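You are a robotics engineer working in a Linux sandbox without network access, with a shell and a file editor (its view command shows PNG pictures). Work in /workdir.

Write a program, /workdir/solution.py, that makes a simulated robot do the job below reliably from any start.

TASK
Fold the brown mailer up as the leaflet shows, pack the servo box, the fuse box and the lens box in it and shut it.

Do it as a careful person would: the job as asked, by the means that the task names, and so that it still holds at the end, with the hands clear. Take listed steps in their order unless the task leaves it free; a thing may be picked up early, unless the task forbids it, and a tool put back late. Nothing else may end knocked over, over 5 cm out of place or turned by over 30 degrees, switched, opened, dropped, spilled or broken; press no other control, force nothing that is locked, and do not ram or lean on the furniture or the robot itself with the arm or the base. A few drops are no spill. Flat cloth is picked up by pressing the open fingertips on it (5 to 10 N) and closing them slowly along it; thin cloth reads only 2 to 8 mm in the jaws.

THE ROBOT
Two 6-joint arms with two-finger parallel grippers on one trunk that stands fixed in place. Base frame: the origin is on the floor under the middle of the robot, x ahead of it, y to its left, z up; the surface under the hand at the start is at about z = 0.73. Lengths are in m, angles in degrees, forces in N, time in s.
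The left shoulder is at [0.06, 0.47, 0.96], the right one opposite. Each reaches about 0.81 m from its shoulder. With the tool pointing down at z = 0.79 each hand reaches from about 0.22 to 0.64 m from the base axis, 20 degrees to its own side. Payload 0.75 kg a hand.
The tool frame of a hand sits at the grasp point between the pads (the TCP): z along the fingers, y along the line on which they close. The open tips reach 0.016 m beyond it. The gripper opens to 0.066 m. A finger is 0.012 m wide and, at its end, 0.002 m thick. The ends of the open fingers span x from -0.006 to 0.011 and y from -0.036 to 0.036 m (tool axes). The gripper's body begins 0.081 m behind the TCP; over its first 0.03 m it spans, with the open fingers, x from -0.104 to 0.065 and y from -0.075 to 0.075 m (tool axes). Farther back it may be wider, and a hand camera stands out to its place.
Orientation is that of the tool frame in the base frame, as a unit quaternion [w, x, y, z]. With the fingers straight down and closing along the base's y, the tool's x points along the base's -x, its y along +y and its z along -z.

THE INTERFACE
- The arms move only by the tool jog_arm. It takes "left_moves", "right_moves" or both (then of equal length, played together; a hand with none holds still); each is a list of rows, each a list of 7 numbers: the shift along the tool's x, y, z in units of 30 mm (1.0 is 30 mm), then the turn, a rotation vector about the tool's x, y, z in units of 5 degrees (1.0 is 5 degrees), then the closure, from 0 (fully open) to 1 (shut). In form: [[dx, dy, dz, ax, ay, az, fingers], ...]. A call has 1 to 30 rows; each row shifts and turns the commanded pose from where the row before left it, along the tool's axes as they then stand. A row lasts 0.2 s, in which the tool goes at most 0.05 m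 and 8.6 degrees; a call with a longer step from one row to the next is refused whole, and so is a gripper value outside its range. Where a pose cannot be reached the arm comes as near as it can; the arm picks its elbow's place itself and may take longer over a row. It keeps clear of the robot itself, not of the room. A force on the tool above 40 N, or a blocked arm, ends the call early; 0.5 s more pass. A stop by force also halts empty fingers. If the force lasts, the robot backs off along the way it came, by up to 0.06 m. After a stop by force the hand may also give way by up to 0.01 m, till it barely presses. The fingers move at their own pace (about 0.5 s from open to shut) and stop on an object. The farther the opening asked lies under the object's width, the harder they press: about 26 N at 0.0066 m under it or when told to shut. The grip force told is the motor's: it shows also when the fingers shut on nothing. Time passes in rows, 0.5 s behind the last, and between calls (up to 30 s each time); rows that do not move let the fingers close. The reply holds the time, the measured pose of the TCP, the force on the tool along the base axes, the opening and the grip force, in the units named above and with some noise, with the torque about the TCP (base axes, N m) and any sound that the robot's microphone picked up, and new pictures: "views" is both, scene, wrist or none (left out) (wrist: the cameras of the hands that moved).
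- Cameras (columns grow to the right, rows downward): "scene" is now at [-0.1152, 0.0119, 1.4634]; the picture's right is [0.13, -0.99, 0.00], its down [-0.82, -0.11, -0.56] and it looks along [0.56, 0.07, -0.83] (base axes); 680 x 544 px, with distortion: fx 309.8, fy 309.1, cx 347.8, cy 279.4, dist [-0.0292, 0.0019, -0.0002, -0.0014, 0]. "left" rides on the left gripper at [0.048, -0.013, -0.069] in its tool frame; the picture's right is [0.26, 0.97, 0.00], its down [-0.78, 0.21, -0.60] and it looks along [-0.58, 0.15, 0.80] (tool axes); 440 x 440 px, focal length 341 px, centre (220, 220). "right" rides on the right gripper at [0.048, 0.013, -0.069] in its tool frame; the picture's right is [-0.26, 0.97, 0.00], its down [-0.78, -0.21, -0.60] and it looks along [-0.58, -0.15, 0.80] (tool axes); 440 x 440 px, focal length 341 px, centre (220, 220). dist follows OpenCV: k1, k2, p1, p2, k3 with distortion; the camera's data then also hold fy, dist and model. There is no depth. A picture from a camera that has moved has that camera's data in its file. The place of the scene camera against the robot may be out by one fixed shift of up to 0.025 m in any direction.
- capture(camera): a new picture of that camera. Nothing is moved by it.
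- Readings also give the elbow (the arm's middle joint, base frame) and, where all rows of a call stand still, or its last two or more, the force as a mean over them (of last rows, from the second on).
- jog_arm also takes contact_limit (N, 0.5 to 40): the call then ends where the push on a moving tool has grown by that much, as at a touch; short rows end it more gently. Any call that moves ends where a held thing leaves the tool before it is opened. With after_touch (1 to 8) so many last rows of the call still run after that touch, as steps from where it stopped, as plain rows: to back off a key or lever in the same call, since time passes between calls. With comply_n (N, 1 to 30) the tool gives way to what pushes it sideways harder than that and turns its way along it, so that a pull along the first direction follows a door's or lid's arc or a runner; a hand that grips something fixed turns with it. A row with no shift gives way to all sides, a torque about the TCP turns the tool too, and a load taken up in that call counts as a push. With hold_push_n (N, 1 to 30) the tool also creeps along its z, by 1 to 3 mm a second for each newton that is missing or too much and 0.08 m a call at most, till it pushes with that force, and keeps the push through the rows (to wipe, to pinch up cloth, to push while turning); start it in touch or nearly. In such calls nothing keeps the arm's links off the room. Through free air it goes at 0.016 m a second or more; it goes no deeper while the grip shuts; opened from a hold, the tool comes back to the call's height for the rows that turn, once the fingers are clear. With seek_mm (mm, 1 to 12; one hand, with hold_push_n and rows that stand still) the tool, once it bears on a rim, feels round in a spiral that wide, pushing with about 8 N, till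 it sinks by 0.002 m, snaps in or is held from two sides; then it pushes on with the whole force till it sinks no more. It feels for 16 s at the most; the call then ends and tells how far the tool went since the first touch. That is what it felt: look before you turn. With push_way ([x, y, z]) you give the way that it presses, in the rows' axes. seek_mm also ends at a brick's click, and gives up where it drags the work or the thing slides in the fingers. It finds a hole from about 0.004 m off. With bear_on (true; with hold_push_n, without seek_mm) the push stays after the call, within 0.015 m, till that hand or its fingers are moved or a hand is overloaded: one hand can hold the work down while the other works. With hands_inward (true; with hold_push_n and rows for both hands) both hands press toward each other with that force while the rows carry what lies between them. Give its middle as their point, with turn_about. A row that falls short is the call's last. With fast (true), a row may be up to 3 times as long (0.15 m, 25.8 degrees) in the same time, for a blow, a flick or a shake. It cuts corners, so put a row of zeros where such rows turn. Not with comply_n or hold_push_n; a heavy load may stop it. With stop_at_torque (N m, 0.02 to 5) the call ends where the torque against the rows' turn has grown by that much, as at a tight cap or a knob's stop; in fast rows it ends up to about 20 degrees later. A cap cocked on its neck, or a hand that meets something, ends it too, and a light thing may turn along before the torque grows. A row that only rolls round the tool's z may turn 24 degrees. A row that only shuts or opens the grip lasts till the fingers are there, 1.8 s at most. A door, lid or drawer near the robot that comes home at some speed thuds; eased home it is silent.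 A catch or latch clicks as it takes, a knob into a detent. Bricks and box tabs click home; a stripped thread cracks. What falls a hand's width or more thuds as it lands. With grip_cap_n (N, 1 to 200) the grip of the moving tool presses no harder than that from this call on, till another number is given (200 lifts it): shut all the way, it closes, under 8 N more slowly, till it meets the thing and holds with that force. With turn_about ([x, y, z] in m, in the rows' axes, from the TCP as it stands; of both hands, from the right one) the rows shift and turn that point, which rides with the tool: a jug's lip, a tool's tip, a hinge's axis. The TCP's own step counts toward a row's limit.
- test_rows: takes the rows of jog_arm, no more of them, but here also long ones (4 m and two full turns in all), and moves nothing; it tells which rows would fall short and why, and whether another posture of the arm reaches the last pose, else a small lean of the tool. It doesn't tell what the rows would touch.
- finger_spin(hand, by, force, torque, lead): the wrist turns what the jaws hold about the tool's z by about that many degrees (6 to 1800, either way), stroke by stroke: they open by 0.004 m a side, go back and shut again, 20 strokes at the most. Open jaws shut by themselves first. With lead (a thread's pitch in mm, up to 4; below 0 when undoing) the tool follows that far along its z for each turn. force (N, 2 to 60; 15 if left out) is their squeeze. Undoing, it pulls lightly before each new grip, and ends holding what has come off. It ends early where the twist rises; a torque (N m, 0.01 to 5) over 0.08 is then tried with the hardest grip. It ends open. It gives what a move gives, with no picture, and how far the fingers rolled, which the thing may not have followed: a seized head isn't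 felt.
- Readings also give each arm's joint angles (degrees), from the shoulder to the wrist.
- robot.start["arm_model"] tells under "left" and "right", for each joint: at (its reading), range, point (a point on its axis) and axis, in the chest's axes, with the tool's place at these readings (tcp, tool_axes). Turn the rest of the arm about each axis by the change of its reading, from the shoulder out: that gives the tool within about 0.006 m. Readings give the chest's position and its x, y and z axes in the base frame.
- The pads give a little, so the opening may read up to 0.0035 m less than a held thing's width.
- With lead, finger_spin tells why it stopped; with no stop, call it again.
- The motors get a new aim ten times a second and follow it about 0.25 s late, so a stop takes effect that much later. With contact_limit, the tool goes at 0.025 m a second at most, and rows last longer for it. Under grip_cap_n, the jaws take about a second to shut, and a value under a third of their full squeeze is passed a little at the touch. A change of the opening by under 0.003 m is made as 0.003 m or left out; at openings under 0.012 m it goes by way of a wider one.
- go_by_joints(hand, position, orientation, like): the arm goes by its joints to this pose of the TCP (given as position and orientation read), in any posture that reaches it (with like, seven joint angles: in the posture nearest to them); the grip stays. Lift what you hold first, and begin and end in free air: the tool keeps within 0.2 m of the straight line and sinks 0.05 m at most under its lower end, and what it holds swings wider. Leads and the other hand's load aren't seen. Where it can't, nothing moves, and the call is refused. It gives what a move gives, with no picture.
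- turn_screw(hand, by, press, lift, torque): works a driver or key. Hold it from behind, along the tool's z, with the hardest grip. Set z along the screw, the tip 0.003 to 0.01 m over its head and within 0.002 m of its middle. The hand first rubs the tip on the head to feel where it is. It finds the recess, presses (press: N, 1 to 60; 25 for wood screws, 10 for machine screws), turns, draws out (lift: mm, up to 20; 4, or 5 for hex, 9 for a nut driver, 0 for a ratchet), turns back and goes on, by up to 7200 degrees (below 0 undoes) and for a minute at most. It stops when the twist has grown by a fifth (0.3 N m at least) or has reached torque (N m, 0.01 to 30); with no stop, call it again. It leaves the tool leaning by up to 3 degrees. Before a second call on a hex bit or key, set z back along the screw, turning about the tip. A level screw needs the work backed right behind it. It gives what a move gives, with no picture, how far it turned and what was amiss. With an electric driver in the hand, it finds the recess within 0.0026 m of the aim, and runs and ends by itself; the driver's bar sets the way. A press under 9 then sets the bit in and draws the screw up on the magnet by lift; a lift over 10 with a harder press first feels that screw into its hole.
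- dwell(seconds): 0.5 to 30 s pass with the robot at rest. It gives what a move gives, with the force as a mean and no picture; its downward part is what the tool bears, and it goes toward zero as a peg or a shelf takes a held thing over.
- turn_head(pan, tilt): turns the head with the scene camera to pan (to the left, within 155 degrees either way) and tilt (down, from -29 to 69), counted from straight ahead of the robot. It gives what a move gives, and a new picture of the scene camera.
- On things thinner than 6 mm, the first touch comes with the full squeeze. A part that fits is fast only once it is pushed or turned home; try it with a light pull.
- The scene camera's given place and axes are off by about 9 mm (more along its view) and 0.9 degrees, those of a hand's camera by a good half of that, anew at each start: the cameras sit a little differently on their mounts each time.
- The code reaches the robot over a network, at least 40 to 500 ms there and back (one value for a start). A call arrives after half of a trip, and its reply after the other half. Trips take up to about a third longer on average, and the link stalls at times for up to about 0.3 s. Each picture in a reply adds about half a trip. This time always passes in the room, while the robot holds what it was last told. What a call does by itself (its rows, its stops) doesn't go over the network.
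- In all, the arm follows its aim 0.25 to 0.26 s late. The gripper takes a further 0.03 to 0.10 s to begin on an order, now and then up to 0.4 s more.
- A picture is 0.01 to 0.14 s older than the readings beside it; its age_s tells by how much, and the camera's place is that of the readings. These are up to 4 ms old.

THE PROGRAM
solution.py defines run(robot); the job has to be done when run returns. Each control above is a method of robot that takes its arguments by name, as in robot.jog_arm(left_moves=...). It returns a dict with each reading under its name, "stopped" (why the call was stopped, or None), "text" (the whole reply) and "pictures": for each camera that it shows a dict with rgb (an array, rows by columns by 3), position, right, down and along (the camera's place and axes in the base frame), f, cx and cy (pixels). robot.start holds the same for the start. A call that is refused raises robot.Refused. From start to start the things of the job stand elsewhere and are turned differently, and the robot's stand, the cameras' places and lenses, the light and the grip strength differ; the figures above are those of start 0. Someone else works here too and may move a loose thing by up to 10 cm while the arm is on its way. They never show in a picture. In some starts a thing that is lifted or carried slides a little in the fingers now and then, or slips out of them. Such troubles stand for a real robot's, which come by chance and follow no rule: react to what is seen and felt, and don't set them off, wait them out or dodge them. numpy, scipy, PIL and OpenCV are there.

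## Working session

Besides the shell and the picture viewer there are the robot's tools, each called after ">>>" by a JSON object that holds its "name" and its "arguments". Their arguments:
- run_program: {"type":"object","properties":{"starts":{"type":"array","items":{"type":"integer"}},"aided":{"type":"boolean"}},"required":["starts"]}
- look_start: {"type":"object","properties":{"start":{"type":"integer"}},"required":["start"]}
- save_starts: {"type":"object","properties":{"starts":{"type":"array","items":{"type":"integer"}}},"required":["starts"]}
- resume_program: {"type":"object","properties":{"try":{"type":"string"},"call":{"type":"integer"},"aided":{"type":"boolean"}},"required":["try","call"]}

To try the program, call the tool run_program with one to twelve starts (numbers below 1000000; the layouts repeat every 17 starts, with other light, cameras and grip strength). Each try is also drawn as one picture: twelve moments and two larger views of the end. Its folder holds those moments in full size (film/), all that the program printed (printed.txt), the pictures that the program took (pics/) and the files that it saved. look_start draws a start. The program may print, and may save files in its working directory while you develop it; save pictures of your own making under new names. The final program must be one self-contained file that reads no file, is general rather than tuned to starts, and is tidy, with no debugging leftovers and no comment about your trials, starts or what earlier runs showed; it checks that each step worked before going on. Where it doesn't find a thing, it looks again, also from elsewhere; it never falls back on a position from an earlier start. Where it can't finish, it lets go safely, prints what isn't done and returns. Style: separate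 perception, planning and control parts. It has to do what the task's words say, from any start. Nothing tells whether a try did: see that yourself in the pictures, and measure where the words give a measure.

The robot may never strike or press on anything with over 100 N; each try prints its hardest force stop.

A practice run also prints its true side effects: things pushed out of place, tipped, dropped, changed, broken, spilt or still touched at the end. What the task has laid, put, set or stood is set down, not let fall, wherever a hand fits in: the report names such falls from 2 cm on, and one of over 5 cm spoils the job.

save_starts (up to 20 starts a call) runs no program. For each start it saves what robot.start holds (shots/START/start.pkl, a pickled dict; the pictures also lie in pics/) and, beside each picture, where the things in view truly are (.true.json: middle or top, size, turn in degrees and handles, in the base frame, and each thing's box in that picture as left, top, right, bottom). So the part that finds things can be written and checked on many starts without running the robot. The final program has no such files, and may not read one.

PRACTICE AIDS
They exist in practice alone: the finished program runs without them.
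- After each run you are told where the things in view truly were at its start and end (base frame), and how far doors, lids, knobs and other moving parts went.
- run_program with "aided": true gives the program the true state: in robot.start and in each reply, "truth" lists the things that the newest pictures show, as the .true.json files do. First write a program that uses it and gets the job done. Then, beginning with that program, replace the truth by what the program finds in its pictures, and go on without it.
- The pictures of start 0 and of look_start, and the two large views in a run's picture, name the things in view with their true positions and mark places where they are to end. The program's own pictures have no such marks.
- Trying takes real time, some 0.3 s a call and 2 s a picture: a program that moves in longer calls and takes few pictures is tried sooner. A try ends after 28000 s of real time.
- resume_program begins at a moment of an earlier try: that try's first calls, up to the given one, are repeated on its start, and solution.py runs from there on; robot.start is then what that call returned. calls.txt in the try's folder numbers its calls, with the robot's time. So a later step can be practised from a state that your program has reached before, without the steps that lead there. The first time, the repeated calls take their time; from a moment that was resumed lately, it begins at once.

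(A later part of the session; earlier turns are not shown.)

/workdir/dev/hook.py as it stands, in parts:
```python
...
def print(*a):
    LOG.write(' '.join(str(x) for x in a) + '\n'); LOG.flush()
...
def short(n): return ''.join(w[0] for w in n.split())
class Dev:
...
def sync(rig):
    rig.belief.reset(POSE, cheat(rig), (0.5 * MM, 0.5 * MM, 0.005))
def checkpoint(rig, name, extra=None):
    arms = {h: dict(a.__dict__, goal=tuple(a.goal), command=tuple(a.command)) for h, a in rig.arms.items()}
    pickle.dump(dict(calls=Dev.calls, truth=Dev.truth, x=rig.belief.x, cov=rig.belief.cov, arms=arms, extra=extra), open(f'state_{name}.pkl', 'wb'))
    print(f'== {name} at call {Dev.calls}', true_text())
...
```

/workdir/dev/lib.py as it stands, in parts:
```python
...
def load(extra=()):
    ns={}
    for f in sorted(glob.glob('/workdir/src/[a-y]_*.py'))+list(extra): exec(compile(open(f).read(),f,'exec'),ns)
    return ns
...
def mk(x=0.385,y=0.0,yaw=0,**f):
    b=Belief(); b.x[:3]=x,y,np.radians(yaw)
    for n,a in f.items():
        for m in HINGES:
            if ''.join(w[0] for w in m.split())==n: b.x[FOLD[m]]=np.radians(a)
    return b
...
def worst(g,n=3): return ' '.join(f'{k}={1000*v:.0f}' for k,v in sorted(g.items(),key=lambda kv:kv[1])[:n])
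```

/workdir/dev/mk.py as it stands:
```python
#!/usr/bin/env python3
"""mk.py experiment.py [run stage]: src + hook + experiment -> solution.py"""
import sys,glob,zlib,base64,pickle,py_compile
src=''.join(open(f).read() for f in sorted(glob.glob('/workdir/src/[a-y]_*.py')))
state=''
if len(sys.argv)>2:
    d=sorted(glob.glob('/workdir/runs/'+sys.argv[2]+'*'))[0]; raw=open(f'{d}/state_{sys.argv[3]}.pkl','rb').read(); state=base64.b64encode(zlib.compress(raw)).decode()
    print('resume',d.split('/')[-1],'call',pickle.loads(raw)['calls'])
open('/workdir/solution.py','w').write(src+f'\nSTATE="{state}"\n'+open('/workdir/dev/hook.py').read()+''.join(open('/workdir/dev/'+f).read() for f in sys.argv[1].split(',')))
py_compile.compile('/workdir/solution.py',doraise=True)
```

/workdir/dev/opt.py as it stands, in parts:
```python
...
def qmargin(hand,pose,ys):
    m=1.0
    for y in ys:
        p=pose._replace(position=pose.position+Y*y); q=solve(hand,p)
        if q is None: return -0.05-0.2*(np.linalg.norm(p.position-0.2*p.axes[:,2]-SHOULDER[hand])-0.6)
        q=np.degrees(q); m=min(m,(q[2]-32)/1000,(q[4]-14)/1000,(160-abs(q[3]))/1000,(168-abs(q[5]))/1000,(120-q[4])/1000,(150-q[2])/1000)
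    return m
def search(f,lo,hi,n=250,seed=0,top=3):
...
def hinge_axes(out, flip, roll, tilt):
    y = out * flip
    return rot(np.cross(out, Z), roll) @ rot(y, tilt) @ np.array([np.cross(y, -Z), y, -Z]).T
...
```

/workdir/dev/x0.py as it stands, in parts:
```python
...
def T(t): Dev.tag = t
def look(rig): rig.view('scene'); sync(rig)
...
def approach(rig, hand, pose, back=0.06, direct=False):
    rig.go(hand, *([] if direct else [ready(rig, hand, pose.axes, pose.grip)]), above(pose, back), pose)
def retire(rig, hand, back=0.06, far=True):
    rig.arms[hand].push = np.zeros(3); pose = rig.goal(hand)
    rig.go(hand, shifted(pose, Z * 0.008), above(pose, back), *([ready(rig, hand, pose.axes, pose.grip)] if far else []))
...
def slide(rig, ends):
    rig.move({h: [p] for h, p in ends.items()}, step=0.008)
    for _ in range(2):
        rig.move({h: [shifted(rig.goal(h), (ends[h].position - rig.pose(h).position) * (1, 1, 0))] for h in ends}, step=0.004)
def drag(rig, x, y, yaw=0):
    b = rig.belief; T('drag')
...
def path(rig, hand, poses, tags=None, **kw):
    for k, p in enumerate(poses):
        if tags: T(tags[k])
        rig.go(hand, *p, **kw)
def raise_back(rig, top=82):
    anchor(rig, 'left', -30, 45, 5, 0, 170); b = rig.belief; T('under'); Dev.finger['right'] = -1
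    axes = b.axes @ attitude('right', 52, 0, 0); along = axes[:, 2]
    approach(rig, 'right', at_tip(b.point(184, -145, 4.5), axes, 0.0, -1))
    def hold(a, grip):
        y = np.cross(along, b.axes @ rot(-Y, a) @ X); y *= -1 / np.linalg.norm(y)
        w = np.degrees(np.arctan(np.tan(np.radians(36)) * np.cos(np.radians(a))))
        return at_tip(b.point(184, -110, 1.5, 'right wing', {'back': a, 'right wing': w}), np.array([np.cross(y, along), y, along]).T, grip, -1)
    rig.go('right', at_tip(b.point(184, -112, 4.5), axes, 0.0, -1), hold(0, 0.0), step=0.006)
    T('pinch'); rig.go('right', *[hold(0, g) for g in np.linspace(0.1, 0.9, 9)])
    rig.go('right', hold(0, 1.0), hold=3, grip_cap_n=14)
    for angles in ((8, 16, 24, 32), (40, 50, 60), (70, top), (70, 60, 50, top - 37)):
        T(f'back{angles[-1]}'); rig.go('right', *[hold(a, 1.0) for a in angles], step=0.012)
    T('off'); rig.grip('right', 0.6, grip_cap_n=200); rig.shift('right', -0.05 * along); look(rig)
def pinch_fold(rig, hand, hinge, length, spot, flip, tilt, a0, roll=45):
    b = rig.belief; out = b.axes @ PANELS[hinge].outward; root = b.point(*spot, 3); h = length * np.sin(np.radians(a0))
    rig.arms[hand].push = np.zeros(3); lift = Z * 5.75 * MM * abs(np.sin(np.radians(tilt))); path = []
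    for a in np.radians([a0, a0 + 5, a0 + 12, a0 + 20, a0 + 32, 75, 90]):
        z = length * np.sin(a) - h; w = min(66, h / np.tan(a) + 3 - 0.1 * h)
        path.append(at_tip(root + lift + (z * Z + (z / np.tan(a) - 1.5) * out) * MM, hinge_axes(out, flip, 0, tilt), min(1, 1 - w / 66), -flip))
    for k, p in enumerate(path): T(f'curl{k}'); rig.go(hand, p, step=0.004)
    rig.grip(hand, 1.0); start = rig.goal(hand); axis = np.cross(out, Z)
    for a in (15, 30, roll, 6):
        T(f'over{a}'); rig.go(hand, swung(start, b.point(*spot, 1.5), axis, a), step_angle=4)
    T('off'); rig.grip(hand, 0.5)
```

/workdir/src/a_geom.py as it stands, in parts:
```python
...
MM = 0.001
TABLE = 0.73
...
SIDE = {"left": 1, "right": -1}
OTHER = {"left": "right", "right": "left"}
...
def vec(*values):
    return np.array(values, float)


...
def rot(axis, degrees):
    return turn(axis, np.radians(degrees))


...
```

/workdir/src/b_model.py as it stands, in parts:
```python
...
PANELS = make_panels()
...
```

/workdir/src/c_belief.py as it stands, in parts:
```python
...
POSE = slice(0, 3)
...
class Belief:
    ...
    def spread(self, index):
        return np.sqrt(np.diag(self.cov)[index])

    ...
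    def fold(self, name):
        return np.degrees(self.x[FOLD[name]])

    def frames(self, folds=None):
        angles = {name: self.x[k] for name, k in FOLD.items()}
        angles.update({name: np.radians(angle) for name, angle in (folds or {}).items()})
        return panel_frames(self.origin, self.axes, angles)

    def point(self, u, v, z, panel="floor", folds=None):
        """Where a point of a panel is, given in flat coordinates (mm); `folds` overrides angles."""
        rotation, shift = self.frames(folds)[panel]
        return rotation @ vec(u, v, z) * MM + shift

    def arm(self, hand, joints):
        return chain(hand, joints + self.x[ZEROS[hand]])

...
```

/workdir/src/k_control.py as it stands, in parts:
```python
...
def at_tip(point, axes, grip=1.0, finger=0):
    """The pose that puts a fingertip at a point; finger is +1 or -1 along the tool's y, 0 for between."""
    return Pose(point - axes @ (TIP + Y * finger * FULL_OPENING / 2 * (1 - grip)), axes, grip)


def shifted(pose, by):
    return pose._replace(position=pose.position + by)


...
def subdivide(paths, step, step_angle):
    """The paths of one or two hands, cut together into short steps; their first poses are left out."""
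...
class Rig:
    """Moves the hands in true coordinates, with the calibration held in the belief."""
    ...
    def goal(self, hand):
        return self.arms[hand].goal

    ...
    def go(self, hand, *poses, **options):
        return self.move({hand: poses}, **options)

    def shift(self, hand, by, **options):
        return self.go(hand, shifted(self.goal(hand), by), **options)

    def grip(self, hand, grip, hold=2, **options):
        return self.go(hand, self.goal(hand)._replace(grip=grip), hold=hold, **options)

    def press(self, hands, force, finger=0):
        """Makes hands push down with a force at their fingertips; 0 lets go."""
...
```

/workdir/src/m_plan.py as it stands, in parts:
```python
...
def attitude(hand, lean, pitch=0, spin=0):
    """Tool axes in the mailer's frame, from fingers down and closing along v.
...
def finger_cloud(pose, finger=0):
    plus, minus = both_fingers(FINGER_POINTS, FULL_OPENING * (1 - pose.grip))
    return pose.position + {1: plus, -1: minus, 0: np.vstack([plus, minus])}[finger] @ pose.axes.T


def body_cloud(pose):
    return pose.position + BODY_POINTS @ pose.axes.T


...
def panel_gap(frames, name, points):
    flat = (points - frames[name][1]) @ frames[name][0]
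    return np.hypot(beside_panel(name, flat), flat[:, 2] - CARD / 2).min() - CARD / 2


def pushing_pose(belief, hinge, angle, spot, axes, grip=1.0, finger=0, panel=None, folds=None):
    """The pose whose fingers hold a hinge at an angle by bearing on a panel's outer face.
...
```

```bash
cd /workdir; cat src/c_belief.py; cat dev/lib.py dev/opt.py dev/mont.py
```

```text
# ----------------------------------------------------------------------------
# Perception
# ----------------------------------------------------------------------------

class View:
    """A picture with the readings that belong to it."""

    def __init__(self, name, reply):
        picture = reply["pictures"][name]
        self.name, self.rgb = name, np.ascontiguousarray(picture["rgb"])
        self.focal = vec(picture["f"], picture.get("fy", picture["f"]))
        self.centre = vec(picture["cx"], picture["cy"])
        self.dist = picture.get("dist", np.zeros(5))
        self.position = vec(*picture["position"])
        self.axes = Rotation.from_matrix(np.array([picture[k] for k in ("right", "down", "along")]).T).as_matrix()
        self.joints = {hand: read_joints(reply, hand) for hand in SIDE}
        self.opening = {hand: reply[hand + "_gripper_width"] for hand in SIDE}
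        if name in SIDE:
            position, axes = read_pose(reply, name)
            self.position, self.axes = axes.T @ (self.position - position), axes.T @ self.axes
        self.smooth = cv2.GaussianBlur(self.rgb.astype(np.float32), (0, 0), 0.8)


class Camera:
    """A view's camera at an estimated pose."""

    def __init__(self, view, position, axes):
        self.view, self.position, self.axes = view, position, axes

    def depth(self, points):
        return (points - self.position) @ self.axes[:, 2]

    def project(self, points):
        local = (points - self.position) @ self.axes
        p = local[..., :2] / np.maximum(local[..., 2:], 0.005)
        k1, k2, p1, p2 = self.view.dist[:4]
        if k1:
            p = np.clip(p, -2, 2)
            x, y, r2 = p[..., 0], p[..., 1], (p * p).sum(-1)
            p = p * (1 + k1 * r2 + k2 * r2 * r2)[..., None] + np.stack(
                [2 * p1 * x * y + p2 * (r2 + 2 * x * x), p1 * (r2 + 2 * y * y) + 2 * p2 * x * y], -1)
        return p * self.view.focal + self.view.centre

    def gradient(self, points, normals):
        """How many pixels along `normals` the points' pictures move for each metre that they move."""
        here = self.project(points)
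        return np.stack([((self.project(points + 1e-5 * d) - here) * normals).sum(-1) / 1e-5 for d in (X, Y, Z)], -1)


POSE = slice(0, 3)
FOLD = {name: 3 + k for k, name in enumerate(HINGES)}
ZEROS = {"left": slice(19, 25), "right": slice(25, 31)}
MOUNT = {"left": slice(31, 37), "right": slice(37, 43), "scene": slice(43, 49)}
JITTER = slice(49, 55)


class Belief:
    """Gaussian estimate of the mailer's pose and folds, the joints' zero errors and the cameras' mounts.

    The last six entries hold the pose error of the one picture that is being fitted.
    """

    def __init__(self):
        self.x = np.zeros(JITTER.stop)
        spread = np.full(JITTER.stop, 1e-4)
        spread[POSE] = 0.3, 0.3, 1.0
        for hand in SIDE:
            spread[ZEROS[hand]] = np.radians([1.2, 0.7, 0.7, 3.5, 2.0, 3.0])
            spread[MOUNT[hand]] = [4 * MM] * 3 + [0.007] * 3
        spread[MOUNT["scene"]] = [15 * MM] * 3 + [0.012] * 3
        self.cov = np.diag(spread ** 2)

    def copy(self):
        other = Belief()
        other.x, other.cov = self.x.copy(), self.cov.copy()
        return other

    def reset(self, index, value, spread):
        self.x[index] = value
        self.cov[index, :] = 0
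        self.cov[:, index] = 0
        self.loosen(index, spread)

    def loosen(self, index, spread):
        extra = np.zeros(len(self.x))
        extra[index] = np.square(spread)
        self.cov += np.diag(extra)

    def spread(self, index):
        return np.sqrt(np.diag(self.cov)[index])

    @property
    def origin(self):
        return vec(self.x[0], self.x[1], TABLE)

    @property
    def axes(self):
        return turn(Z, self.x[2])

    def fold(self, name):
        return np.degrees(self.x[FOLD[name]])

    def frames(self, folds=None):
        angles = {name: self.x[k] for name, k in FOLD.items()}
        angles.update({name: np.radians(angle) for name, angle in (folds or {}).items()})
        return panel_frames(self.origin, self.axes, angles)

    def point(self, u, v, z, panel="floor", folds=None):
        """Where a point of a panel is, given in flat coordinates (mm); `folds` overrides angles."""
        rotation, shift = self.frames(folds)[panel]
        return rotation @ vec(u, v, z) * MM + shift

    def arm(self, hand, joints):
        return chain(hand, joints + self.x[ZEROS[hand]])

    def camera(self, view):
        mount, jitter = self.x[MOUNT[view.name]], self.x[JITTER]
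        position, axes = view.position + mount[:3], from_rotvec(mount[3:]) @ view.axes
        if view.name in SIDE:
            tool, tool_axes = self.arm(view.name, view.joints[view.name])[:2]
            position, axes = tool + tool_axes @ position, tool_axes @ axes
        return Camera(view, position + jitter[:3], from_rotvec(jitter[3:]) @ axes)

    def jacobian(self, view, panels, points, gradients):
        """Change of measurements with the state, given their gradients in the places of panel points."""
        rows = np.zeros((len(points), len(self.x)))

        def swing(pivot, axis):
            return (np.cross(axis, points - pivot) * gradients).sum(1)

        rows[:, :2], rows[:, 2] = gradients[:, :2], swing(self.origin, Z)
        frames = self.frames()
        for name, column in FOLD.items():
            moved = np.isin(panels, [p for p in PANELS if name in lineage(p)])
            rotation, shift = frames[name]
            rows[:, column] = moved * swing(rotation @ PANELS[name].hinge + shift, rotation @ PANELS[name].axis)
        eye, carrier = self.camera(view).position, np.eye(3)
        if view.name in SIDE:
            _, carrier, pivots, directions = self.arm(view.name, view.joints[view.name])
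            rows[:, ZEROS[view.name]] = -np.stack([swing(*joint) for joint in zip(pivots, directions)], 1)
        for columns, axes in ((MOUNT[view.name], carrier), (JITTER, np.eye(3))):
            rows[:, columns] = -np.hstack([gradients @ axes, np.cross(points - eye, gradients) @ axes])
        return rows


def robot_mask(belief, view):
    """The pixels that the hands and forearms may cover."""
    camera, mask = belief.camera(view), np.zeros(view.rgb.shape[:2], np.uint8)
    for hand in SIDE:
        tool, axes, pivots, _ = belief.arm(hand, view.joints[hand])
        parts = both_fingers(FINGER, view.opening[hand])
        solids = [tool + part @ axes.T for part in (parts if hand == view.name else parts + HAND_BODY)]
        if hand != view.name:
            solids.append(np.vstack([pivots[k] + box_corners([-30] * 3, [30] * 3) for k in (2, 3)]))
        for solid in solids:
            between = np.vstack([(solid[:, None] * t + solid * (1 - t)).reshape(-1, 3) for t in (0.2, 0.5, 1)])
            between = between[camera.depth(between) > 0.015]
            if len(between):
                cv2.fillConvexPoly(mask, cv2.convexHull(camera.project(between).astype(np.int32)), 1)
    dark = view.smooth.max(2) < 75
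    near = cv2.dilate(mask, np.ones((41, 41), np.uint8)) > 0
    solid_dark = cv2.morphologyEx((dark & near).astype(np.uint8), cv2.MORPH_OPEN, np.ones((7, 7), np.uint8))
    return cv2.dilate(mask | solid_dark, np.ones((9, 9), np.uint8))


def card_mask(view):
    """The pixels that have the colour of brown card."""
    red, green, blue = np.moveaxis(np.log(view.smooth + 4), 2, 0)
    warmth = red - blue
    return (warmth > 0.24) & (warmth < 0.85) & (red - green > 0.12 * warmth) & (red - green < 0.62 * warmth)


class TableMap:
    """A grid over the table, seen from above; rows run along x and columns along y."""

    def __init__(self, cell):
        self.cell, self.corner = cell, vec(0.05, -0.5)
        rows, columns = np.mgrid[0:int(0.75 / cell), 0:int(1.15 / cell)]
        self.places = self.corner + cell * np.stack([rows, columns], -1)

    def sample(self, camera, image, height):
        points = np.dstack([self.places, np.full(self.places.shape[:2], TABLE + height)])
        pixels = np.where(camera.depth(points)[..., None] > 0.03, camera.project(points), -9)
        return cv2.remap(image.astype(np.float32), pixels.astype(np.float32), None, cv2.INTER_LINEAR)


def match_blank(belief, view, yaws):
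    """Where the flat blank seems to lie in a view: x, y, yaw and the share of it that is matched."""
    grid, half = TableMap(4 * MM), 78
    evidence = np.where(robot_mask(belief, view) | (view.smooth.max(2) < 60), 0, np.where(card_mask(view), 1, -1))
    evidence = np.pad(grid.sample(belief.camera(view), evidence, CARD), half)
    best = (-np.inf,)
    for yaw in yaws:
        shape = np.zeros((2 * half + 1,) * 2, np.uint8)
        for panel in PANELS.values():
            cells = (panel.outline @ turn(Z, yaw).T)[:, 1::-1] / grid.cell + half
            cv2.fillPoly(shape, [np.round(16 * cells).astype(np.int32)], 1, shift=4)
        template = 2 * shape.astype(np.float32) - cv2.dilate(shape, np.ones((13, 13), np.uint8))
        scores = cv2.matchTemplate(evidence, template, cv2.TM_CCORR) / np.abs(template).sum()
        cell = np.unravel_index(np.argmax(scores), scores.shape)
        best = max(best, (scores[cell], *grid.places[cell], yaw))
    return vec(*best[1:]), best[0]


RIM_PANELS, RIM_POINTS, RIM_NORMALS, RIM_OPEN = rim_samples()


def find_steps(image, mask, pixels, normals, reach):
    """Offsets along the normals at which the image falls most steeply, and which of them are clear."""
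    offsets = np.arange(-np.ceil(reach.max()) - 3, np.ceil(reach.max()) + 3.1, 0.5)
    line = pixels[:, None] + offsets[:, None] * normals[:, None]
    where = [line[..., 1], line[..., 0]]
    values = np.where(map_coordinates(mask, where, order=0, cval=1), np.nan, map_coordinates(image, where, order=1))
    fall, offsets = np.nan_to_num(values[:, :-6] - values[:, 6:]), offsets[3:-3]
    score = fall * np.exp(-0.5 * (offsets / reach[:, None]) ** 2) * (np.abs(offsets) < reach[:, None] + 1)
    peak = np.clip(score.argmax(1), 1, len(offsets) - 2)
    before, at, after = (fall[np.arange(len(pixels)), peak + k] for k in (-1, 0, 1))
    fine = np.clip(0.5 * (before - after) / np.minimum(before - 2 * at + after, -1e-6), -1, 1)
    return offsets[peak] + 0.5 * fine, (at > 14) & (before > 0) & (after > 0)


def fit_blank(belief, view, seen_at=None):
    """The belief after fitting the flat blank's outline in a view, and the number of edge points that agree.

    `seen_at` is the pose that the blank seems to have in this view; the fit begins there.
    """
    prior = belief.copy()
    prior.reset(JITTER, 0, [0.5 * MM] * 3 + [0.002] * 3)
    fit, information = prior.copy(), np.linalg.inv(prior.cov)
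    mask, image = robot_mask(prior, view), view.smooth[..., 0] - view.smooth[..., 2]
    panels, flat, outward = RIM_PANELS[RIM_OPEN], RIM_POINTS[RIM_OPEN] + Z * CARD / 2, RIM_NORMALS[RIM_OPEN]
    agreeing = 0
    for reach in (14, 14, 10, 7, 5, 3, 3):
        camera, points = fit.camera(view), fit.origin + flat @ fit.axes.T
        guess, axes = points, fit.axes
        if seen_at is not None:
            axes = turn(Z, seen_at[2])
            guess, seen_at = vec(*seen_at[:2], TABLE) + flat @ axes.T, None
        pixels = camera.project(guess)
        tangents = camera.project(guess + 1e-4 * np.cross(Z, outward) @ axes.T) - pixels
        normals = tangents[:, ::-1] * (-1, 1) / (np.linalg.norm(tangents, axis=1, keepdims=True) + 1e-12)
        normals *= np.sign(((camera.project(guess + 1e-4 * outward @ axes.T) - pixels) * normals).sum(1))[:, None]
        offsets, good = find_steps(image, mask, pixels, normals, np.full(len(pixels), reach))
        good &= camera.depth(guess) > 0.03
        if good.sum() < 25:
            return belief, 0
        edges, normals = (pixels + offsets[:, None] * normals)[good], normals[good]
        noise, errors = max(0.5, reach / 5), offsets[good]
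        for _ in range(3):
            weights = 0.25 / (noise ** 2 + errors ** 2)
            camera, points = fit.camera(view), fit.origin + flat[good] @ fit.axes.T
            errors = ((edges - camera.project(points)) * normals).sum(1)
            rows = fit.jacobian(view, panels[good], points, camera.gradient(points, normals))
            fit.cov = np.linalg.inv(information + rows.T @ (weights[:, None] * rows))
            step = fit.cov @ (rows.T @ (weights * errors) - information @ (fit.x - prior.x))
            fit.x += step
            errors = errors - rows @ step
        agreeing = int((np.abs(errors) < 1.2).sum())
    fit.reset(JITTER, 0, 1e-4)
    return fit, agreeing

import glob,pickle,sys,time,json
def load(extra=()):
    ns={}
    for f in sorted(glob.glob('/workdir/src/[a-y]_*.py'))+list(extra): exec(compile(open(f).read(),f,'exec'),ns)
    return ns
globals().update({k:v for k,v in load().items() if not k.startswith('__')})
np.set_printoptions(precision=3,suppress=True,linewidth=200)
def solve(hand,pose,near=None):
    s=SIDE[hand]
    if near is None:
        near=np.radians([-s*55,0,90,0,60,0]); q=inverse_kinematics(hand,pose.position,pose.axes,near)
        if q is None: return None
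        if q[4]<0: q=q+[0,0,0,np.pi,0,np.pi]; q[4]*=-1
        q[3]=wrap(q[3]); q[5]=wrap(q[5]); return q
    return inverse_kinematics(hand,pose.position,pose.axes,near)
def mk(x=0.385,y=0.0,yaw=0,**f):
    b=Belief(); b.x[:3]=x,y,np.radians(yaw)
    for n,a in f.items():
        for m in HINGES:
            if ''.join(w[0] for w in m.split())==n: b.x[FOLD[m]]=np.radians(a)
    return b
def gaps(b,pose,folds=None,touch=(),other=None,tipfree=0.0):
    fr=b.frames(folds); F=finger_cloud(pose); B=body_cloud(pose); tipp=pose.position+pose.axes@TIP
    Fs=F[(tipp-F)@pose.axes[:,2]>=tipfree-1e-9][::3]; out={}
    for n in PANELS:
        out[n]=panel_gap(fr,n,B if n in touch else np.vstack([B,Fs]))
    out['table']=B[:,2].min()-TABLE
    out['plate']=np.hypot(np.maximum(B[:,0]-0.18,0),np.maximum(B[:,2]-0.83,0)).min()
    if other is not None: out['hand']=cKDTree(np.vstack([body_cloud(other),finger_cloud(other)[::8]])).query(np.vstack([B,F[::8]]),distance_upper_bound=0.06)[0].min()
    return out
def worst(g,n=3): return ' '.join(f'{k}={1000*v:.0f}' for k,v in sorted(g.items(),key=lambda kv:kv[1])[:n])
import sys; sys.path.insert(0,'/workdir/dev')
from lib import *
def qmargin(hand,pose,ys):
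    m=1.0
    for y in ys:
        p=pose._replace(position=pose.position+Y*y); q=solve(hand,p)
        if q is None: return -0.05-0.2*(np.linalg.norm(p.position-0.2*p.axes[:,2]-SHOULDER[hand])-0.6)
        q=np.degrees(q); m=min(m,(q[2]-32)/1000,(q[4]-14)/1000,(160-abs(q[3]))/1000,(168-abs(q[5]))/1000,(120-q[4])/1000,(150-q[2])/1000)
    return m
def search(f,lo,hi,n=250,seed=0,top=3):
    rng=np.random.default_rng(seed); lo,hi=np.array(lo,float),np.array(hi,float)
    P=[lo+(hi-lo)*rng.random(len(lo)) for _ in range(n)]; P=sorted([(f(p),tuple(p)) for p in P],reverse=True)[:top]; out=[]
    for s,p in P:
        p=np.array(p)
        for k in range(160):
            c=np.clip(p+(hi-lo)*rng.normal(size=len(lo))*0.12*0.985**k,lo,hi); t=f(c)
            if t>s: s,p=t,c
        out.append((s,p))
    return out
def anchor(b,states,ys,lo,hi,hand='left',**kw):
    """states: list of (folds, other pose)"""
    pre=[(b.frames(f),None if o is None else cKDTree(np.vstack([body_cloud(o),finger_cloud(o)[::6]]))) for f,o in states]
    names=[[n for n in PANELS if abs(fr[n][0][2,2]-1)>1e-3] for fr,_ in pre]
    def ev(p,detail=False):
        pose=at_tip(b.point(p[0],p[1],3),attitude(hand,*p[2:])); g={'q':qmargin(hand,pose,ys)}
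        if g['q']<0 and not detail: return g['q']-0.01
        B=body_cloud(pose); A=np.vstack([B,finger_cloud(pose)[::5]])
        g['table']=B[:,2].min()-TABLE-0.003; g['plate']=np.hypot(np.maximum(B[:,0]-0.18,0),np.maximum(B[:,2]-0.83,0)).min()
        for (fr,tree),ns in zip(pre,names):
            for n in ns: g[n]=min(g.get(n,1),panel_gap(fr,n,A))
            if tree is not None: g['hand']=min(g.get('hand',1),tree.query(A[::2],distance_upper_bound=0.05)[0].min()-0.005)
        if detail: return worst(g,4)
        v=np.array(list(g.values())); return -np.log(np.exp(-np.minimum(v,0.05)/0.003).sum())*0.003
    for s,p in search(ev,lo,hi,**kw): print('  ',np.round(p),ev(p,True))
def check(b,hand,states,ys,touch):
    for f,p in states:
        q=solve(hand,p); print('  ',{k:round(v) for k,v in f.items()},worst(gaps(b,p,f,touch)),'q',round(1000*qmargin(hand,p,ys)),None if q is None else np.degrees(q[2:]).round())
def swung(pose, pivot, axis, angle):
    R = rot(axis, angle); return Pose(pivot + R @ (pose.position - pivot), R @ pose.axes, pose.grip)
def hinge_axes(out, flip, roll, tilt):
    y = out * flip
    return rot(np.cross(out, Z), roll) @ rot(y, tilt) @ np.array([np.cross(y, -Z), y, -Z]).T
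def show(b,hand,states,touch=(),other=None,ys=(-0.05,0.03),tipfree=0.0):
    for f,p in states:
        qs=[solve(hand,shifted(p,Y*y)) for y in ys]
        print('  ',' '.join(f"{''.join(w[0] for w in k.split())}={v:.0f}" for k,v in f.items()),'|',worst(gaps(b,p,f,touch,other,tipfree)),'|',*[None if q is None else np.degrees(q[2:]).round().astype(int) for q in qs])
import sys
from PIL import Image, ImageDraw
def mont(files,out,cols=3,scale=1.0):
    ims=[Image.open(f).convert('RGB') for f in files]
    ims=[i.resize((int(i.width*scale),int(i.height*scale)),Image.LANCZOS) for i in ims]
    w=max(i.width for i in ims);h=max(i.height for i in ims)
    W=Image.new('RGB',(w*cols,h*((len(ims)+cols-1)//cols)))
    for k,i in enumerate(ims):
        ImageDraw.Draw(i).text((3,3),files[k].split('/')[-1],fill=(255,255,0))
        W.paste(i,((k%cols)*w,(k//cols)*h))
    W.save(out)
if __name__=='__main__':
    mont(sys.argv[4:],sys.argv[1],int(sys.argv[2]),float(sys.argv[3]))
```

View /workdir/start0/pics/000_scene.png

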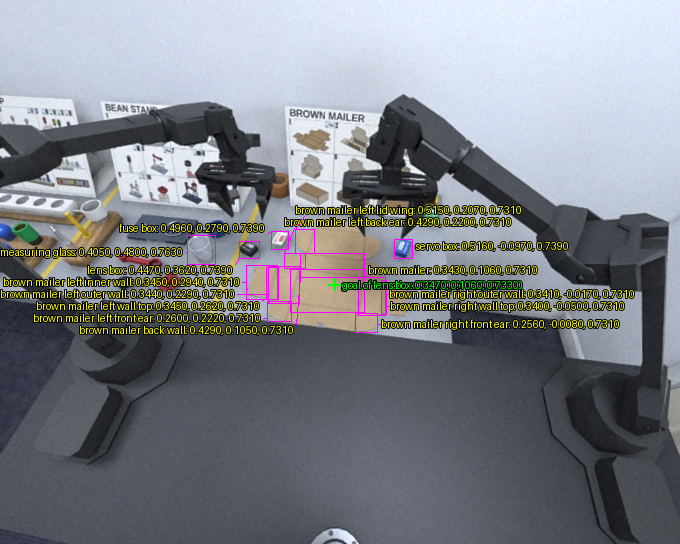

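```bash
cd /workdir; ls runs | tail -5; d=$(ls -dt runs/* | head -1); ls $d $d/film $d/pics; dev/L 89
```

```text
023_start4
024_start4
025_start4
026_start4
027_start4
runs/027_start4:
calls.txt
film
film.png
log.pkl
log.txt
pics
printed.txt
solution.py
state_B.pkl
state_B1.pkl

runs/027_start4/film:
00_160s.png
01_160s.png
02_160s.png
03_168s.png
04_178s.png
05_190s.png
06_190s.png
07_193s.png
08_205s.png
09_205s.png
10_205s.png
11_211s.png

runs/027_start4/pics:
119_scene.json
119_scene.png
138_scene.json
138_scene.png
147_scene.json
147_scene.png
/workdir/runs/027_start4
#90 anchor l:-21,128,127 e7,83,115 F-3,6,1 w0.0/22 M283,4,2 li=30 ri=21
#91 anchor l:-31,46,12 e-0,1,-0 F-3,6,2 w0.0/23 M283,4,2 li=30 ri=21
#92 anchor l:-31,45,4 e-1,-0,0 F-2,6,3 w0.0/22 M283,4,2 li=30 ri=21
#93 anchor l:-31,45,4 e-1,-0,0 F2,-1,8 w0.0/23 M283,4,2 li=30 ri=21
#94 anchor l:-31,45,4 e-1,-0,0 F1,-3,14 w0.0/23 M283,4,2 li=30 ri=21
#95 under r:184,-144,4 e0,1,-0 F-6,-2,4 w66.0/0 M283,4,2 li=30 rw=24
#96 under r:186,-106,15 e2,-1,-3 F0,-1,-6 w66.0/0 M283,4,2 li=30 rw=31
#97 pinch r:184,-103,18 e-0,1,-0 F1,1,2 w6.0/0 M283,5,2 b=3 l=1 li=30 rw=30
#98 pinch r:183,-103,17 e-1,2,-0 F-2,1,4 w2.0/19 M283,4,1 li=30 rw=37
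#99 back32 r:156,-106,75 e-2,0,-6 F9,5,-8 w2.2/14 M282,4,1,t1 b=25 l=6 li=30 rw=33
#100 back60 r:113,-109,111 e0,0,-5 F7,4,-7 w2.2/14 M281,3,0,t1 b=52 l=6 li=30 rw=21
#101 back82 r:74,-111,125 e2,-0,-3 F8,4,-6 w2.2/14 M280,3,0,t1 b=74 l=7 li=30 rw=6
#102 back45 r:135,-108,96 e-3,-1,-4 F-7,-5,1 w2.2/13 M281,3,0 b=42 l=4 li=30 rw=27
#103 off r:142,-114,88 e-3,-1,-4 F-0,0,1 w26.4/0 M281,3,0 b=38 l=2 li=30 rw=25
#104 off r:146,-152,122 e1,1,-1 F6,4,-5 w26.2/0 M281,3,0 b=29 li=30 rw=23
#105 off M281,3,0 b=29 li=30 rw=23 ri=21 scene
== B1 at call 105 M281,3,0 b=29 li=30 rw=23 ri=21
#106 off r:-2,-222,170 e1,1,-0 F5,0,-2 w26.2/0 M281,3,0 b=29 li=29 ri=21
#107 off l:-31,45,4 e-2,-0,0 F-1,2,2 w0.0/23 M281,3,0 b=29 li=29 ri=21
#108 off l:-30,43,4 e-1,-2,0 F3,-3,-2 w0.0/24 M281,3,0 b=29 li=29 ri=21
#109 drag l:40,36,4 e-10,-5,0 F-6,5,6 w0.0/23 M342,-5,-2 b=26 li=29 rw=23 ri=20
#110 drag l:50,40,4 e-9,-5,0 F-7,5,7 w0.0/22 M351,-2,-3 b=26 li=29 rw=23 ri=20
#111 drag l:50,41,4 e-8,-6,0 F1,-7,4 w0.0/23 M351,-2,-3 b=26 li=29 rw=23 ri=20
#112 drag l:-8,226,174 e1,-3,1 F4,-5,-1 w0.0/23 M352,-1,-3 li=29 rw=23 ri=20
#113 drag M352,-1,-3 li=29 rw=23 ri=20 scene
== B at call 113 M352,-1,-3 li=29 rw=23 ri=20
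#114 nip r:-53,-55,13 e0,0,0 F-2,-5,3 w66.0/0 M352,-1,-3 b=26 li=29 ri=20
#115 nip r:-53,-54,7 e1,1,2 F-2,-3,3 w66.0/0 M352,-1,-3 b=26 li=29 ri=20
#116 nip r:-53,-54,7 e1,1,2 F-3,-3,2 w66.0/0 M352,-1,-3 b=26 li=29 ri=20 right hand out of reach, approached as far as the arm can: row 1 (row 1: the arm would meet the robot's body; 
Traceback (most recent call last):
  File "solution.py", line 778, in run
    try: main(rig, extra)
         ~~~~^^^^^^^^^^^^
  File "solution.py", line 888, in main
    nip(rig, 'right', 'front', (-115.7, -55), 1, -15, (42, 42), gap=3.5, stay=True); sync(rig); checkpoint(rig, 'F1')
    ~~~^^^^^^^^^^^^^^^^^^^^^^^^^^^^^^^^^^^^^^^^^^^^^^^^^^^^^^^^^^^^^^^^^^^^^^^^^^^^
  File "solution.py", line 846, in nip
    rig.press([hand], force, -flip); T('shut')
    ~~~~~~~~~^^^^^^^^^^^^^^^^^^^^^^
  File "solution.py", line 644, in press
    self.move({hand: [self.goal(hand)] for hand in hands})
    ~~~~~~~~~^^^^^^^^^^^^^^^^^^^^^^^^^^^^^^^^^^^^^^^^^^^^^
  File "solution.py", line 625, in move
    raise Failure(f"a move was cut short: {reply['stopped'] or 'out of reach'}")
<run_path>.Failure: a move was cut short: out of reach
```

View /workdir/runs/027_start4/film.png

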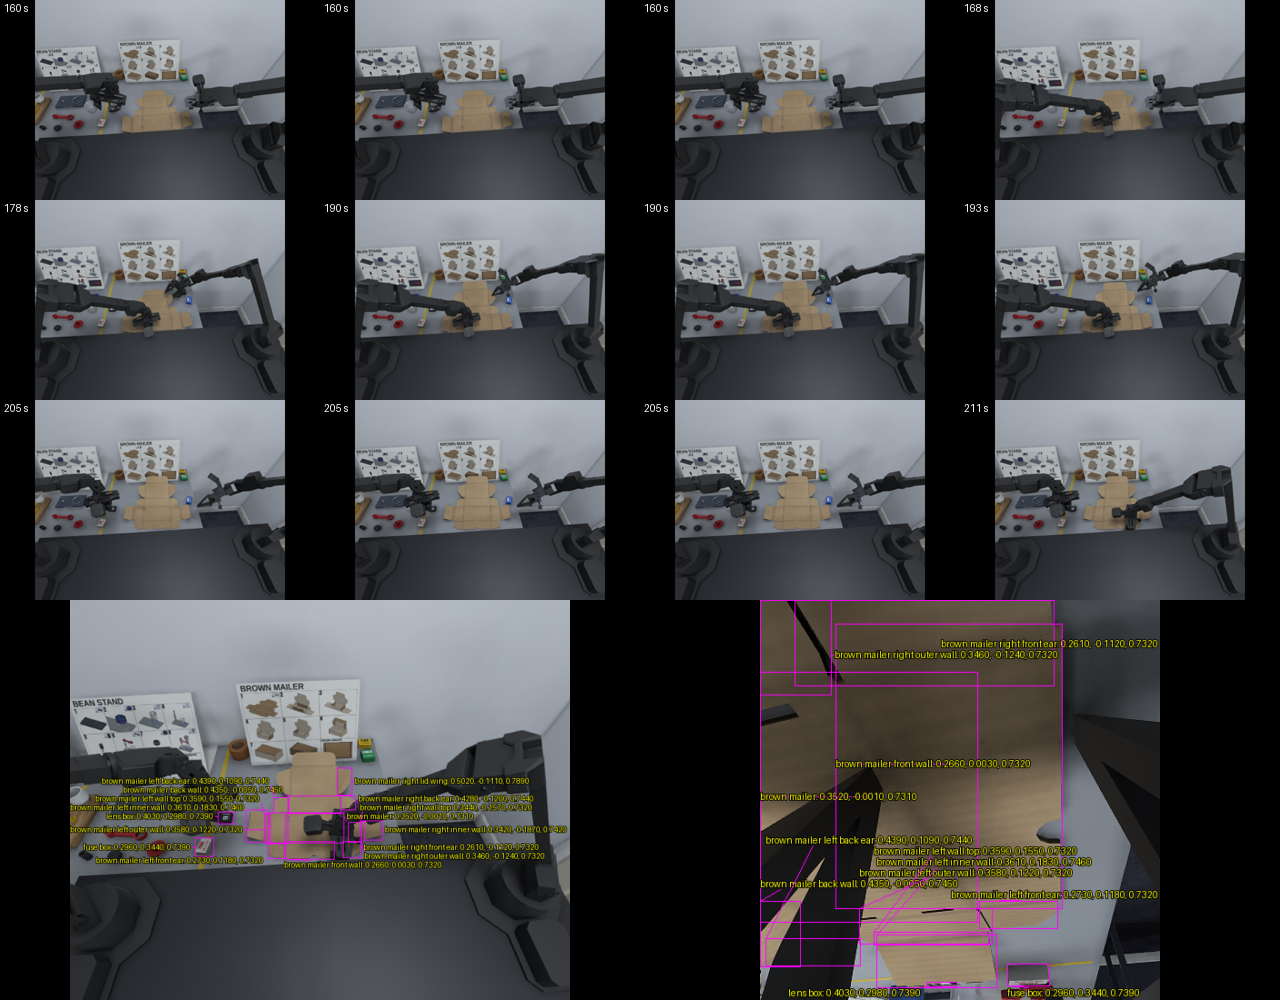

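```bash
cd /workdir; python3 - <<'E'
import pickle,json
L=pickle.load(open('runs/027_start4/log.pkl','rb'))
t=L[-1]['truth']
for k,v in t.items():
    if k in('brown mailer','back wall','left inner wall','lid','tuck flap','servo box','goal of lens box'): print(k,v)
print(list(t))
print(L[-1]['reply']['text'])
E
ls pics shots start0 start0/pics | head -60
```

```text
brown mailer {'name': 'brown mailer', 'centre': [0.352, -0.001, 0.731], 'size': [0.186, 0.113, 0.003], 'yaw': -93.0, 'tilt': 0, 'foot_top_z': [0.73, 0.733]}
servo box {'name': 'servo box', 'centre': [0.438, -0.231, 0.739], 'size': [0.058, 0.036, 0.018], 'yaw': -18.0, 'tilt': 0, 'foot_top_z': [0.73, 0.748]}
left inner wall {'name': 'brown mailer left inner wall', 'centre': [0.361, 0.183, 0.746], 'handles': [[0.362, 0.201, 0.756]], 'moves': 'turns', 'axis': [1.0, -0.05, 0.0], 'pivot': [0.36, 0.158, 0.732], 'now': 29.2, 'shut_open': [90.0, 0.0]}
back wall {'name': 'brown mailer back wall', 'centre': [0.435, -0.005, 0.745], 'moves': 'turns', 'axis': [-0.05, -1.0, 0.0], 'pivot': [0.408, -0.004, 0.731], 'now': 26.3, 'shut_open': [90.0, 0.0]}
lid {'name': 'brown mailer lid', 'centre': [0.51, -0.009, 0.781], 'moves': 'turns', 'axis': [-0.05, -1.0, 0.0], 'pivot': [0.461, -0.007, 0.758], 'now': -0.5, 'shut_open': [90.0, 0.0]}
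tuck flap {'name': 'brown mailer tuck flap', 'centre': [0.507, 0.004, 0.828], 'handles': [[0.522, 0.004, 0.837]], 'moves': 'turns', 'axis': [0.0, -1.0, 0.0], 'pivot': [0.484, 0.004, 0.815], 'now': 0.3, 'shut_open': [90.0, 0.0]}
['brown mailer', 'servo box', 'inside', 'fuse box', 'lens box', 'right outer wall', 'right wall top', 'right back ear', 'right inner wall', 'left back ear', 'right front ear', 'left inner wall', 'left wall top', 'right lid wing', 'back wall', 'left outer wall', 'measuring glass', 'left front ear', 'hopper cover', 'left lid wing', 'glass cradle', 'lid', 'front wall', 'tuck flap']
time: 211.3
left_position: [0.2711, 0.2341, 0.921]
left_orientation: [0.031, 0.995, 0.099, -0.002]
left_contact_force: [2.1, -3.7, -0.8]
left_wrist_torque: [-0.02, -0.09, 0.05]
left_gripper_width: 0.0
left_finger_force: 23.1
left_joint angles: [46.7, -3.1, 0.0, 121.5, 2.7, 59.0, -123.3]
left_elbow: [0.0891, 0.439, 1.2629]
right_position: [0.2585, -0.0514, 0.7508]
right_orientation: [0.112, -0.693, 0.709, 0.066]
right_contact_force: [-3.0, -3.3, 2.5]
right_wrist_torque: [-0.07, 0.05, 0.01]
right_gripper_width: 0.066
right_finger_force: 0.0
right_joint angles: [63.3, 34.6, 0.0, 105.2, 7.0, 25.8, -31.4]
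right_elbow: [0.159, -0.274, 1.1728]
right hand out of reach, approached as far as the arm can: row 1 (row 1: the arm would meet the robot's body; short by 0.017 m and 3.0 degrees)
right joints allow a turn about the tool's z of: [0.0, 0.0]
chest position: [-0.0, 0.0001, 0.96]
chest axes: [[1.0, 0.0, 0.0], [0.0, 1.0, 0.0], [0.0, 0.0, 1.0]]
head pan, tilt: [-3.5, 52.7]
pics:
a.png
m0.png
m1.png
m2.png

shots:
0
1
10
11
12
13
14
15
16
2
3
4
5
6
7
8
9

start0:
pics

start0/pics:
000_left.json
000_left.png
000_right.json
000_right.png
000_scene.json
000_scene.png
```

```bash
cd /workdir; python3 - <<'E'
from PIL import Image
import glob
for f in glob.glob('pics/*.png'): print(f, Image.open(f).size)
E
ls runs; ls runs/001*/pics runs/002*/pics runs/003*/pics 2>/dev/null | head -60
```

```text
pics/m2.png (2040, 1088)
pics/m0.png (2040, 1088)
pics/a.png (1232, 308)
pics/m1.png (2040, 1088)
002_start7
003_start0
004_start16
005_start4
006_start4
007_start4
008_start1
008_start4
009_start4
010_start4
011_start4
012_start4
013_start4
014_start4
015_start4
015_start6
016_start4
017_start4
018_start4
019_start4
019_start9
020_start4
021_start4
022_start4
023_start4
024_start4
025_start4
026_start4
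027_start4
runs/002_start7/pics:
000_left.json
000_left.png
000_right.json
000_right.png
000_scene.json
000_scene.png

runs/003_start0/pics:
000_left.json
000_left.png
000_right.json
000_right.png
000_scene.json
000_scene.png
002_right.json
002_right.png
002_scene.json
002_scene.png
003_right.json
003_right.png
004_right.json
004_right.png
005_right.json
005_right.png
007_right.json
007_right.png
008_right.json
008_right.png
009_right.json
009_right.png
011_right.json
011_right.png
012_right.json
012_right.png
012_scene.json
012_scene.png
013_right.json
013_right.png
013_scene.json
013_scene.png
```

```bash
cd /workdir; python3 dev/mont.py /tmp/m.png 4 0.7 runs/003_start0/pics/00[2-9]_right.png runs/003_start0/pics/011_right.png
```

```text
(no output)
```

View /tmp/m.png

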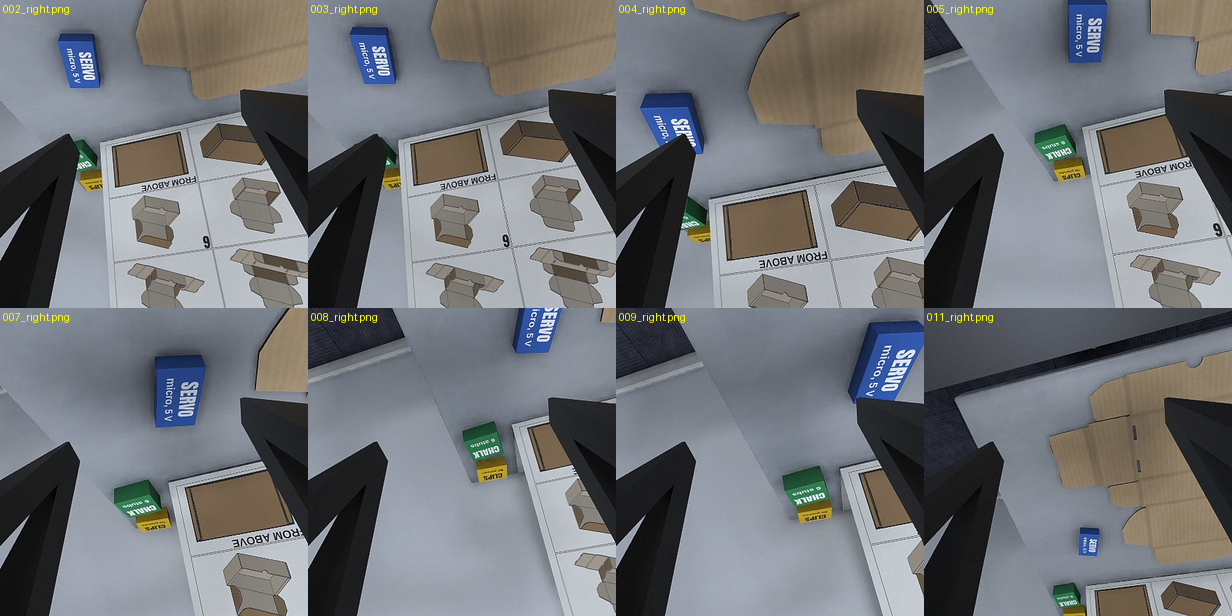

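```bash
cd /workdir; cat > /tmp/o1.py <<'E'
import sys; sys.path.insert(0,'/workdir/dev')
from opt import *
b=mk(0.284,0.0,li=25,ri=22,rw=10)
states=[b.frames({'back':a,'lid':l}) for a,l in ((60,5),(80,7),(95,8),(105,9),(115,10),(125,10),(135,12))]
def ev(p,detail=False):
    out=rot(Z,p[2])@X
    pose=at_tip(b.point(p[0],p[1],3+5.75*abs(np.sin(np.radians(p[3])))),hinge_axes(out,1,0,p[3]),0.0)
    g={'q':qmargin('left',pose,(-0.05,0.05))}
    tips=[vec(p[0],p[1],0)+s*33*out for s in(1,-1)]
    g['on']=min(min(156-t[1],t[1]-95,52-abs(t[0])) for t in tips)/1000+0.015
    B=body_cloud(pose); A=np.vstack([B,finger_cloud(pose)[::5]])
    g['table']=B[:,2].min()-TABLE-0.003; g['plate']=np.hypot(np.maximum(B[:,0]-0.18,0),np.maximum(B[:,2]-0.83,0)).min()
    for fr in states:
        for n in ('back','lid','tuck','left wing','left back ear'): g[n]=min(g.get(n,1),panel_gap(fr,n,A))
    g['li']=panel_gap(states[0],'left inner',A)+0.012
    if detail: return worst(g,5)
    v=np.array(list(g.values())); return -np.log(np.exp(-np.minimum(v,0.05)/0.003).sum())*0.003
for lo,hi in(((-20,120,-40,-45),(20,156,40,45)),((-20,120,140,-45),(20,156,220,45))):
  for s,p in search(ev,lo,hi,n=150,top=2): print(np.round(p),ev(p,True))
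print(hinge_axes(X,1,0,30).round(2))
E
time python3 /tmp/o1.py
```

```text
[ -3. 156.   1. -37.] q=10 li=11 left back ear=12 on=15 left wing=15
[ 14. 156.   3. -38.] left back ear=11 q=11 li=11 on=13 left wing=15
[ -4. 155. 179.  37.] q=10 li=12 left back ear=12 on=15 left wing=22
[  7. 156. 182.  37.] left back ear=11 q=11 li=11 on=14 left wing=24
[[ 0.    1.    0.  ]
 [ 0.87  0.    0.5 ]
 [ 0.5   0.   -0.87]]
real	0m3.808s
user	0m3.848s
sys	0m0.064s
```

```bash
cd /workdir; cat >> dev/hook.py <<'E'
_move = Rig.move
def move(self, paths, *a, **kw):
    if self.belief.spread(POSE)[0] < 0.02:
        fr = self.belief.frames(); up = [n for n in PANELS if fr[n][0][2, 2] < 0.95]; low = {}
        fine = subdivide({h: [self.goal(h)] + list(p) for h, p in paths.items()}, 0.02, 10)
        for h, path in fine.items():
            o = OTHER[h]; tree = cKDTree(body_cloud(fine[o][-1] if o in fine else self.goal(o)))
            for p in path:
                B = body_cloud(p); g = {short(n): panel_gap(fr, n, B) for n in up}
                g['table'] = B[:, 2].min() - TABLE; g['hand'] = tree.query(B[::3], distance_upper_bound=0.03)[0].min()
                g['plate'] = np.hypot(np.maximum(B[:, 0] - 0.18, 0), np.maximum(B[:, 2] - 0.83, 0)).min()
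                for k, v in g.items(): low[h[0] + ':' + k] = min(low.get(h[0] + ':' + k, 1), v)
        bad = [f'{k}={1000*v:.0f}' for k, v in low.items() if v < 0.006]
        if bad: print('   near', *bad)
    return _move(self, paths, *a, **kw)
Rig.move = move
E
python3 - <<'E'
s=open('/workdir/dev/x0.py').read()
a=s.index('def raise_back'); b=s.index('def pinch_fold')
s=s[:a]+'''def wide_anchor(rig, hand, force=20, lean=32):
    b = rig.belief; s = SIDE[hand]; T('wide'); Dev.finger[hand] = 0
    approach(rig, hand, at_tip(b.point(0, s * 153, 14), b.axes @ attitude(hand, lean, 0, -90), 0.0))
    rig.shift(hand, -Z * 8 * MM, step=0.004); rig.press([hand], force); sync(rig)
def raise_back(rig, top=102):
    b = rig.belief; T('under'); Dev.finger['right'] = -1
    axes = b.axes @ attitude('right', 52, 0, 0); along = axes[:, 2]
    approach(rig, 'right', at_tip(b.point(184, -145, 4.5), axes, 0.0, -1))
    def hold(a, grip):
        y = np.cross(along, b.axes @ rot(-Y, a) @ X); y *= -1 / np.linalg.norm(y)
        w = np.degrees(np.arctan(np.tan(np.radians(36)) * np.cos(np.radians(a))))
        return at_tip(b.point(184, -110, 1.5, 'right wing', {'back': a, 'right wing': w}), np.array([np.cross(y, along), y, along]).T, grip, -1)
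    rig.go('right', at_tip(b.point(184, -112, 4.5), axes, 0.0, -1), hold(0, 0.0), step=0.006)
    T('pinch'); rig.go('right', *[hold(0, g) for g in np.linspace(0.1, 0.9, 9)])
    rig.go('right', hold(0, 1.0), hold=3, grip_cap_n=14)
    for angles in (np.linspace(8, top, 12), np.linspace(top - 10, top - 42, 4)):
        T(f'back{angles[-1]:.0f}'); rig.go('right', *[hold(a, 1.0) for a in angles], step=0.012)
    T('off'); rig.grip('right', 0.6, grip_cap_n=200); rig.shift('right', -0.05 * along); look(rig)
def push(rig, hand, hinge, top, spot, att, panel=None, gap=0.012, direct=False, stay=False, folds=None, moment=0.0, grip=1.0, finger=0):
    """att: function angle -> (lean, pitch, spin)"""
    b = rig.belief; rest = b.fold(hinge); Dev.finger[hand] = finger; T('push'); arm = rig.arms[hand]
    def pose(a): return pushing_pose(b, hinge, a, spot, b.axes @ attitude(hand, *att(a)), grip, finger, panel, folds)
    def normal(a): return b.frames({**(folds or {}), hinge: a})[panel or hinge][0][:, 2]
    radius = abs((vec(*spot, 0) * MM - PANELS[hinge].hinge) @ PANELS[hinge].outward)
    approach(rig, hand, shifted(pose(rest), -gap * normal(rest)), direct=direct)
    angles = np.linspace(rest, top, 2 + int((top - rest) / 7))
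    for part in (angles[:len(angles) // 2], angles[len(angles) // 2:]):
        arm.push = normal(part[-1]) * moment / radius
        T(f'push{part[-1]:.0f}'); rig.go(hand, *[pose(a) for a in part], step=0.012 * min(1, radius / 0.1))
    arm.push = np.zeros(3); end = top - 42
    T('back'); rig.go(hand, *[pose(a) for a in np.linspace(top, end, 6)], shifted(pose(end), -gap * normal(end)), step=0.015)
    if not stay: retire(rig, hand)
    look(rig)
'''+s[b:]
s=s.replace('''    for _ in range(2):
        rig.move({h: [shifted(rig.goal(h), (ends[h].position - rig.pose(h).position) * (1, 1, 0))] for h in ends}, step=0.004)
''','''    for _ in range(2):
        rig.move({h: [shifted(rig.goal(h), (ends[h].position - rig.pose(h).position) * (1, 1, 0))] for h in ends}, step=0.004)
''')
open('/workdir/dev/x0.py','w').write(s)
E
cat > dev/x3.py <<'E'
def main(rig, extra):
    wide_anchor(rig, 'left'); raise_back(rig); checkpoint(rig, 'B1'); b = rig.belief
    push(rig, 'right', 'back', 135, (235, -55), lambda a: (45, 0, 0), 'tuck', direct=True, moment=0.25); checkpoint(rig, 'B2')
E
python3 dev/mk.py x0.py,x3.py 025 W
```

```text
resume 025_start4 call 89
```

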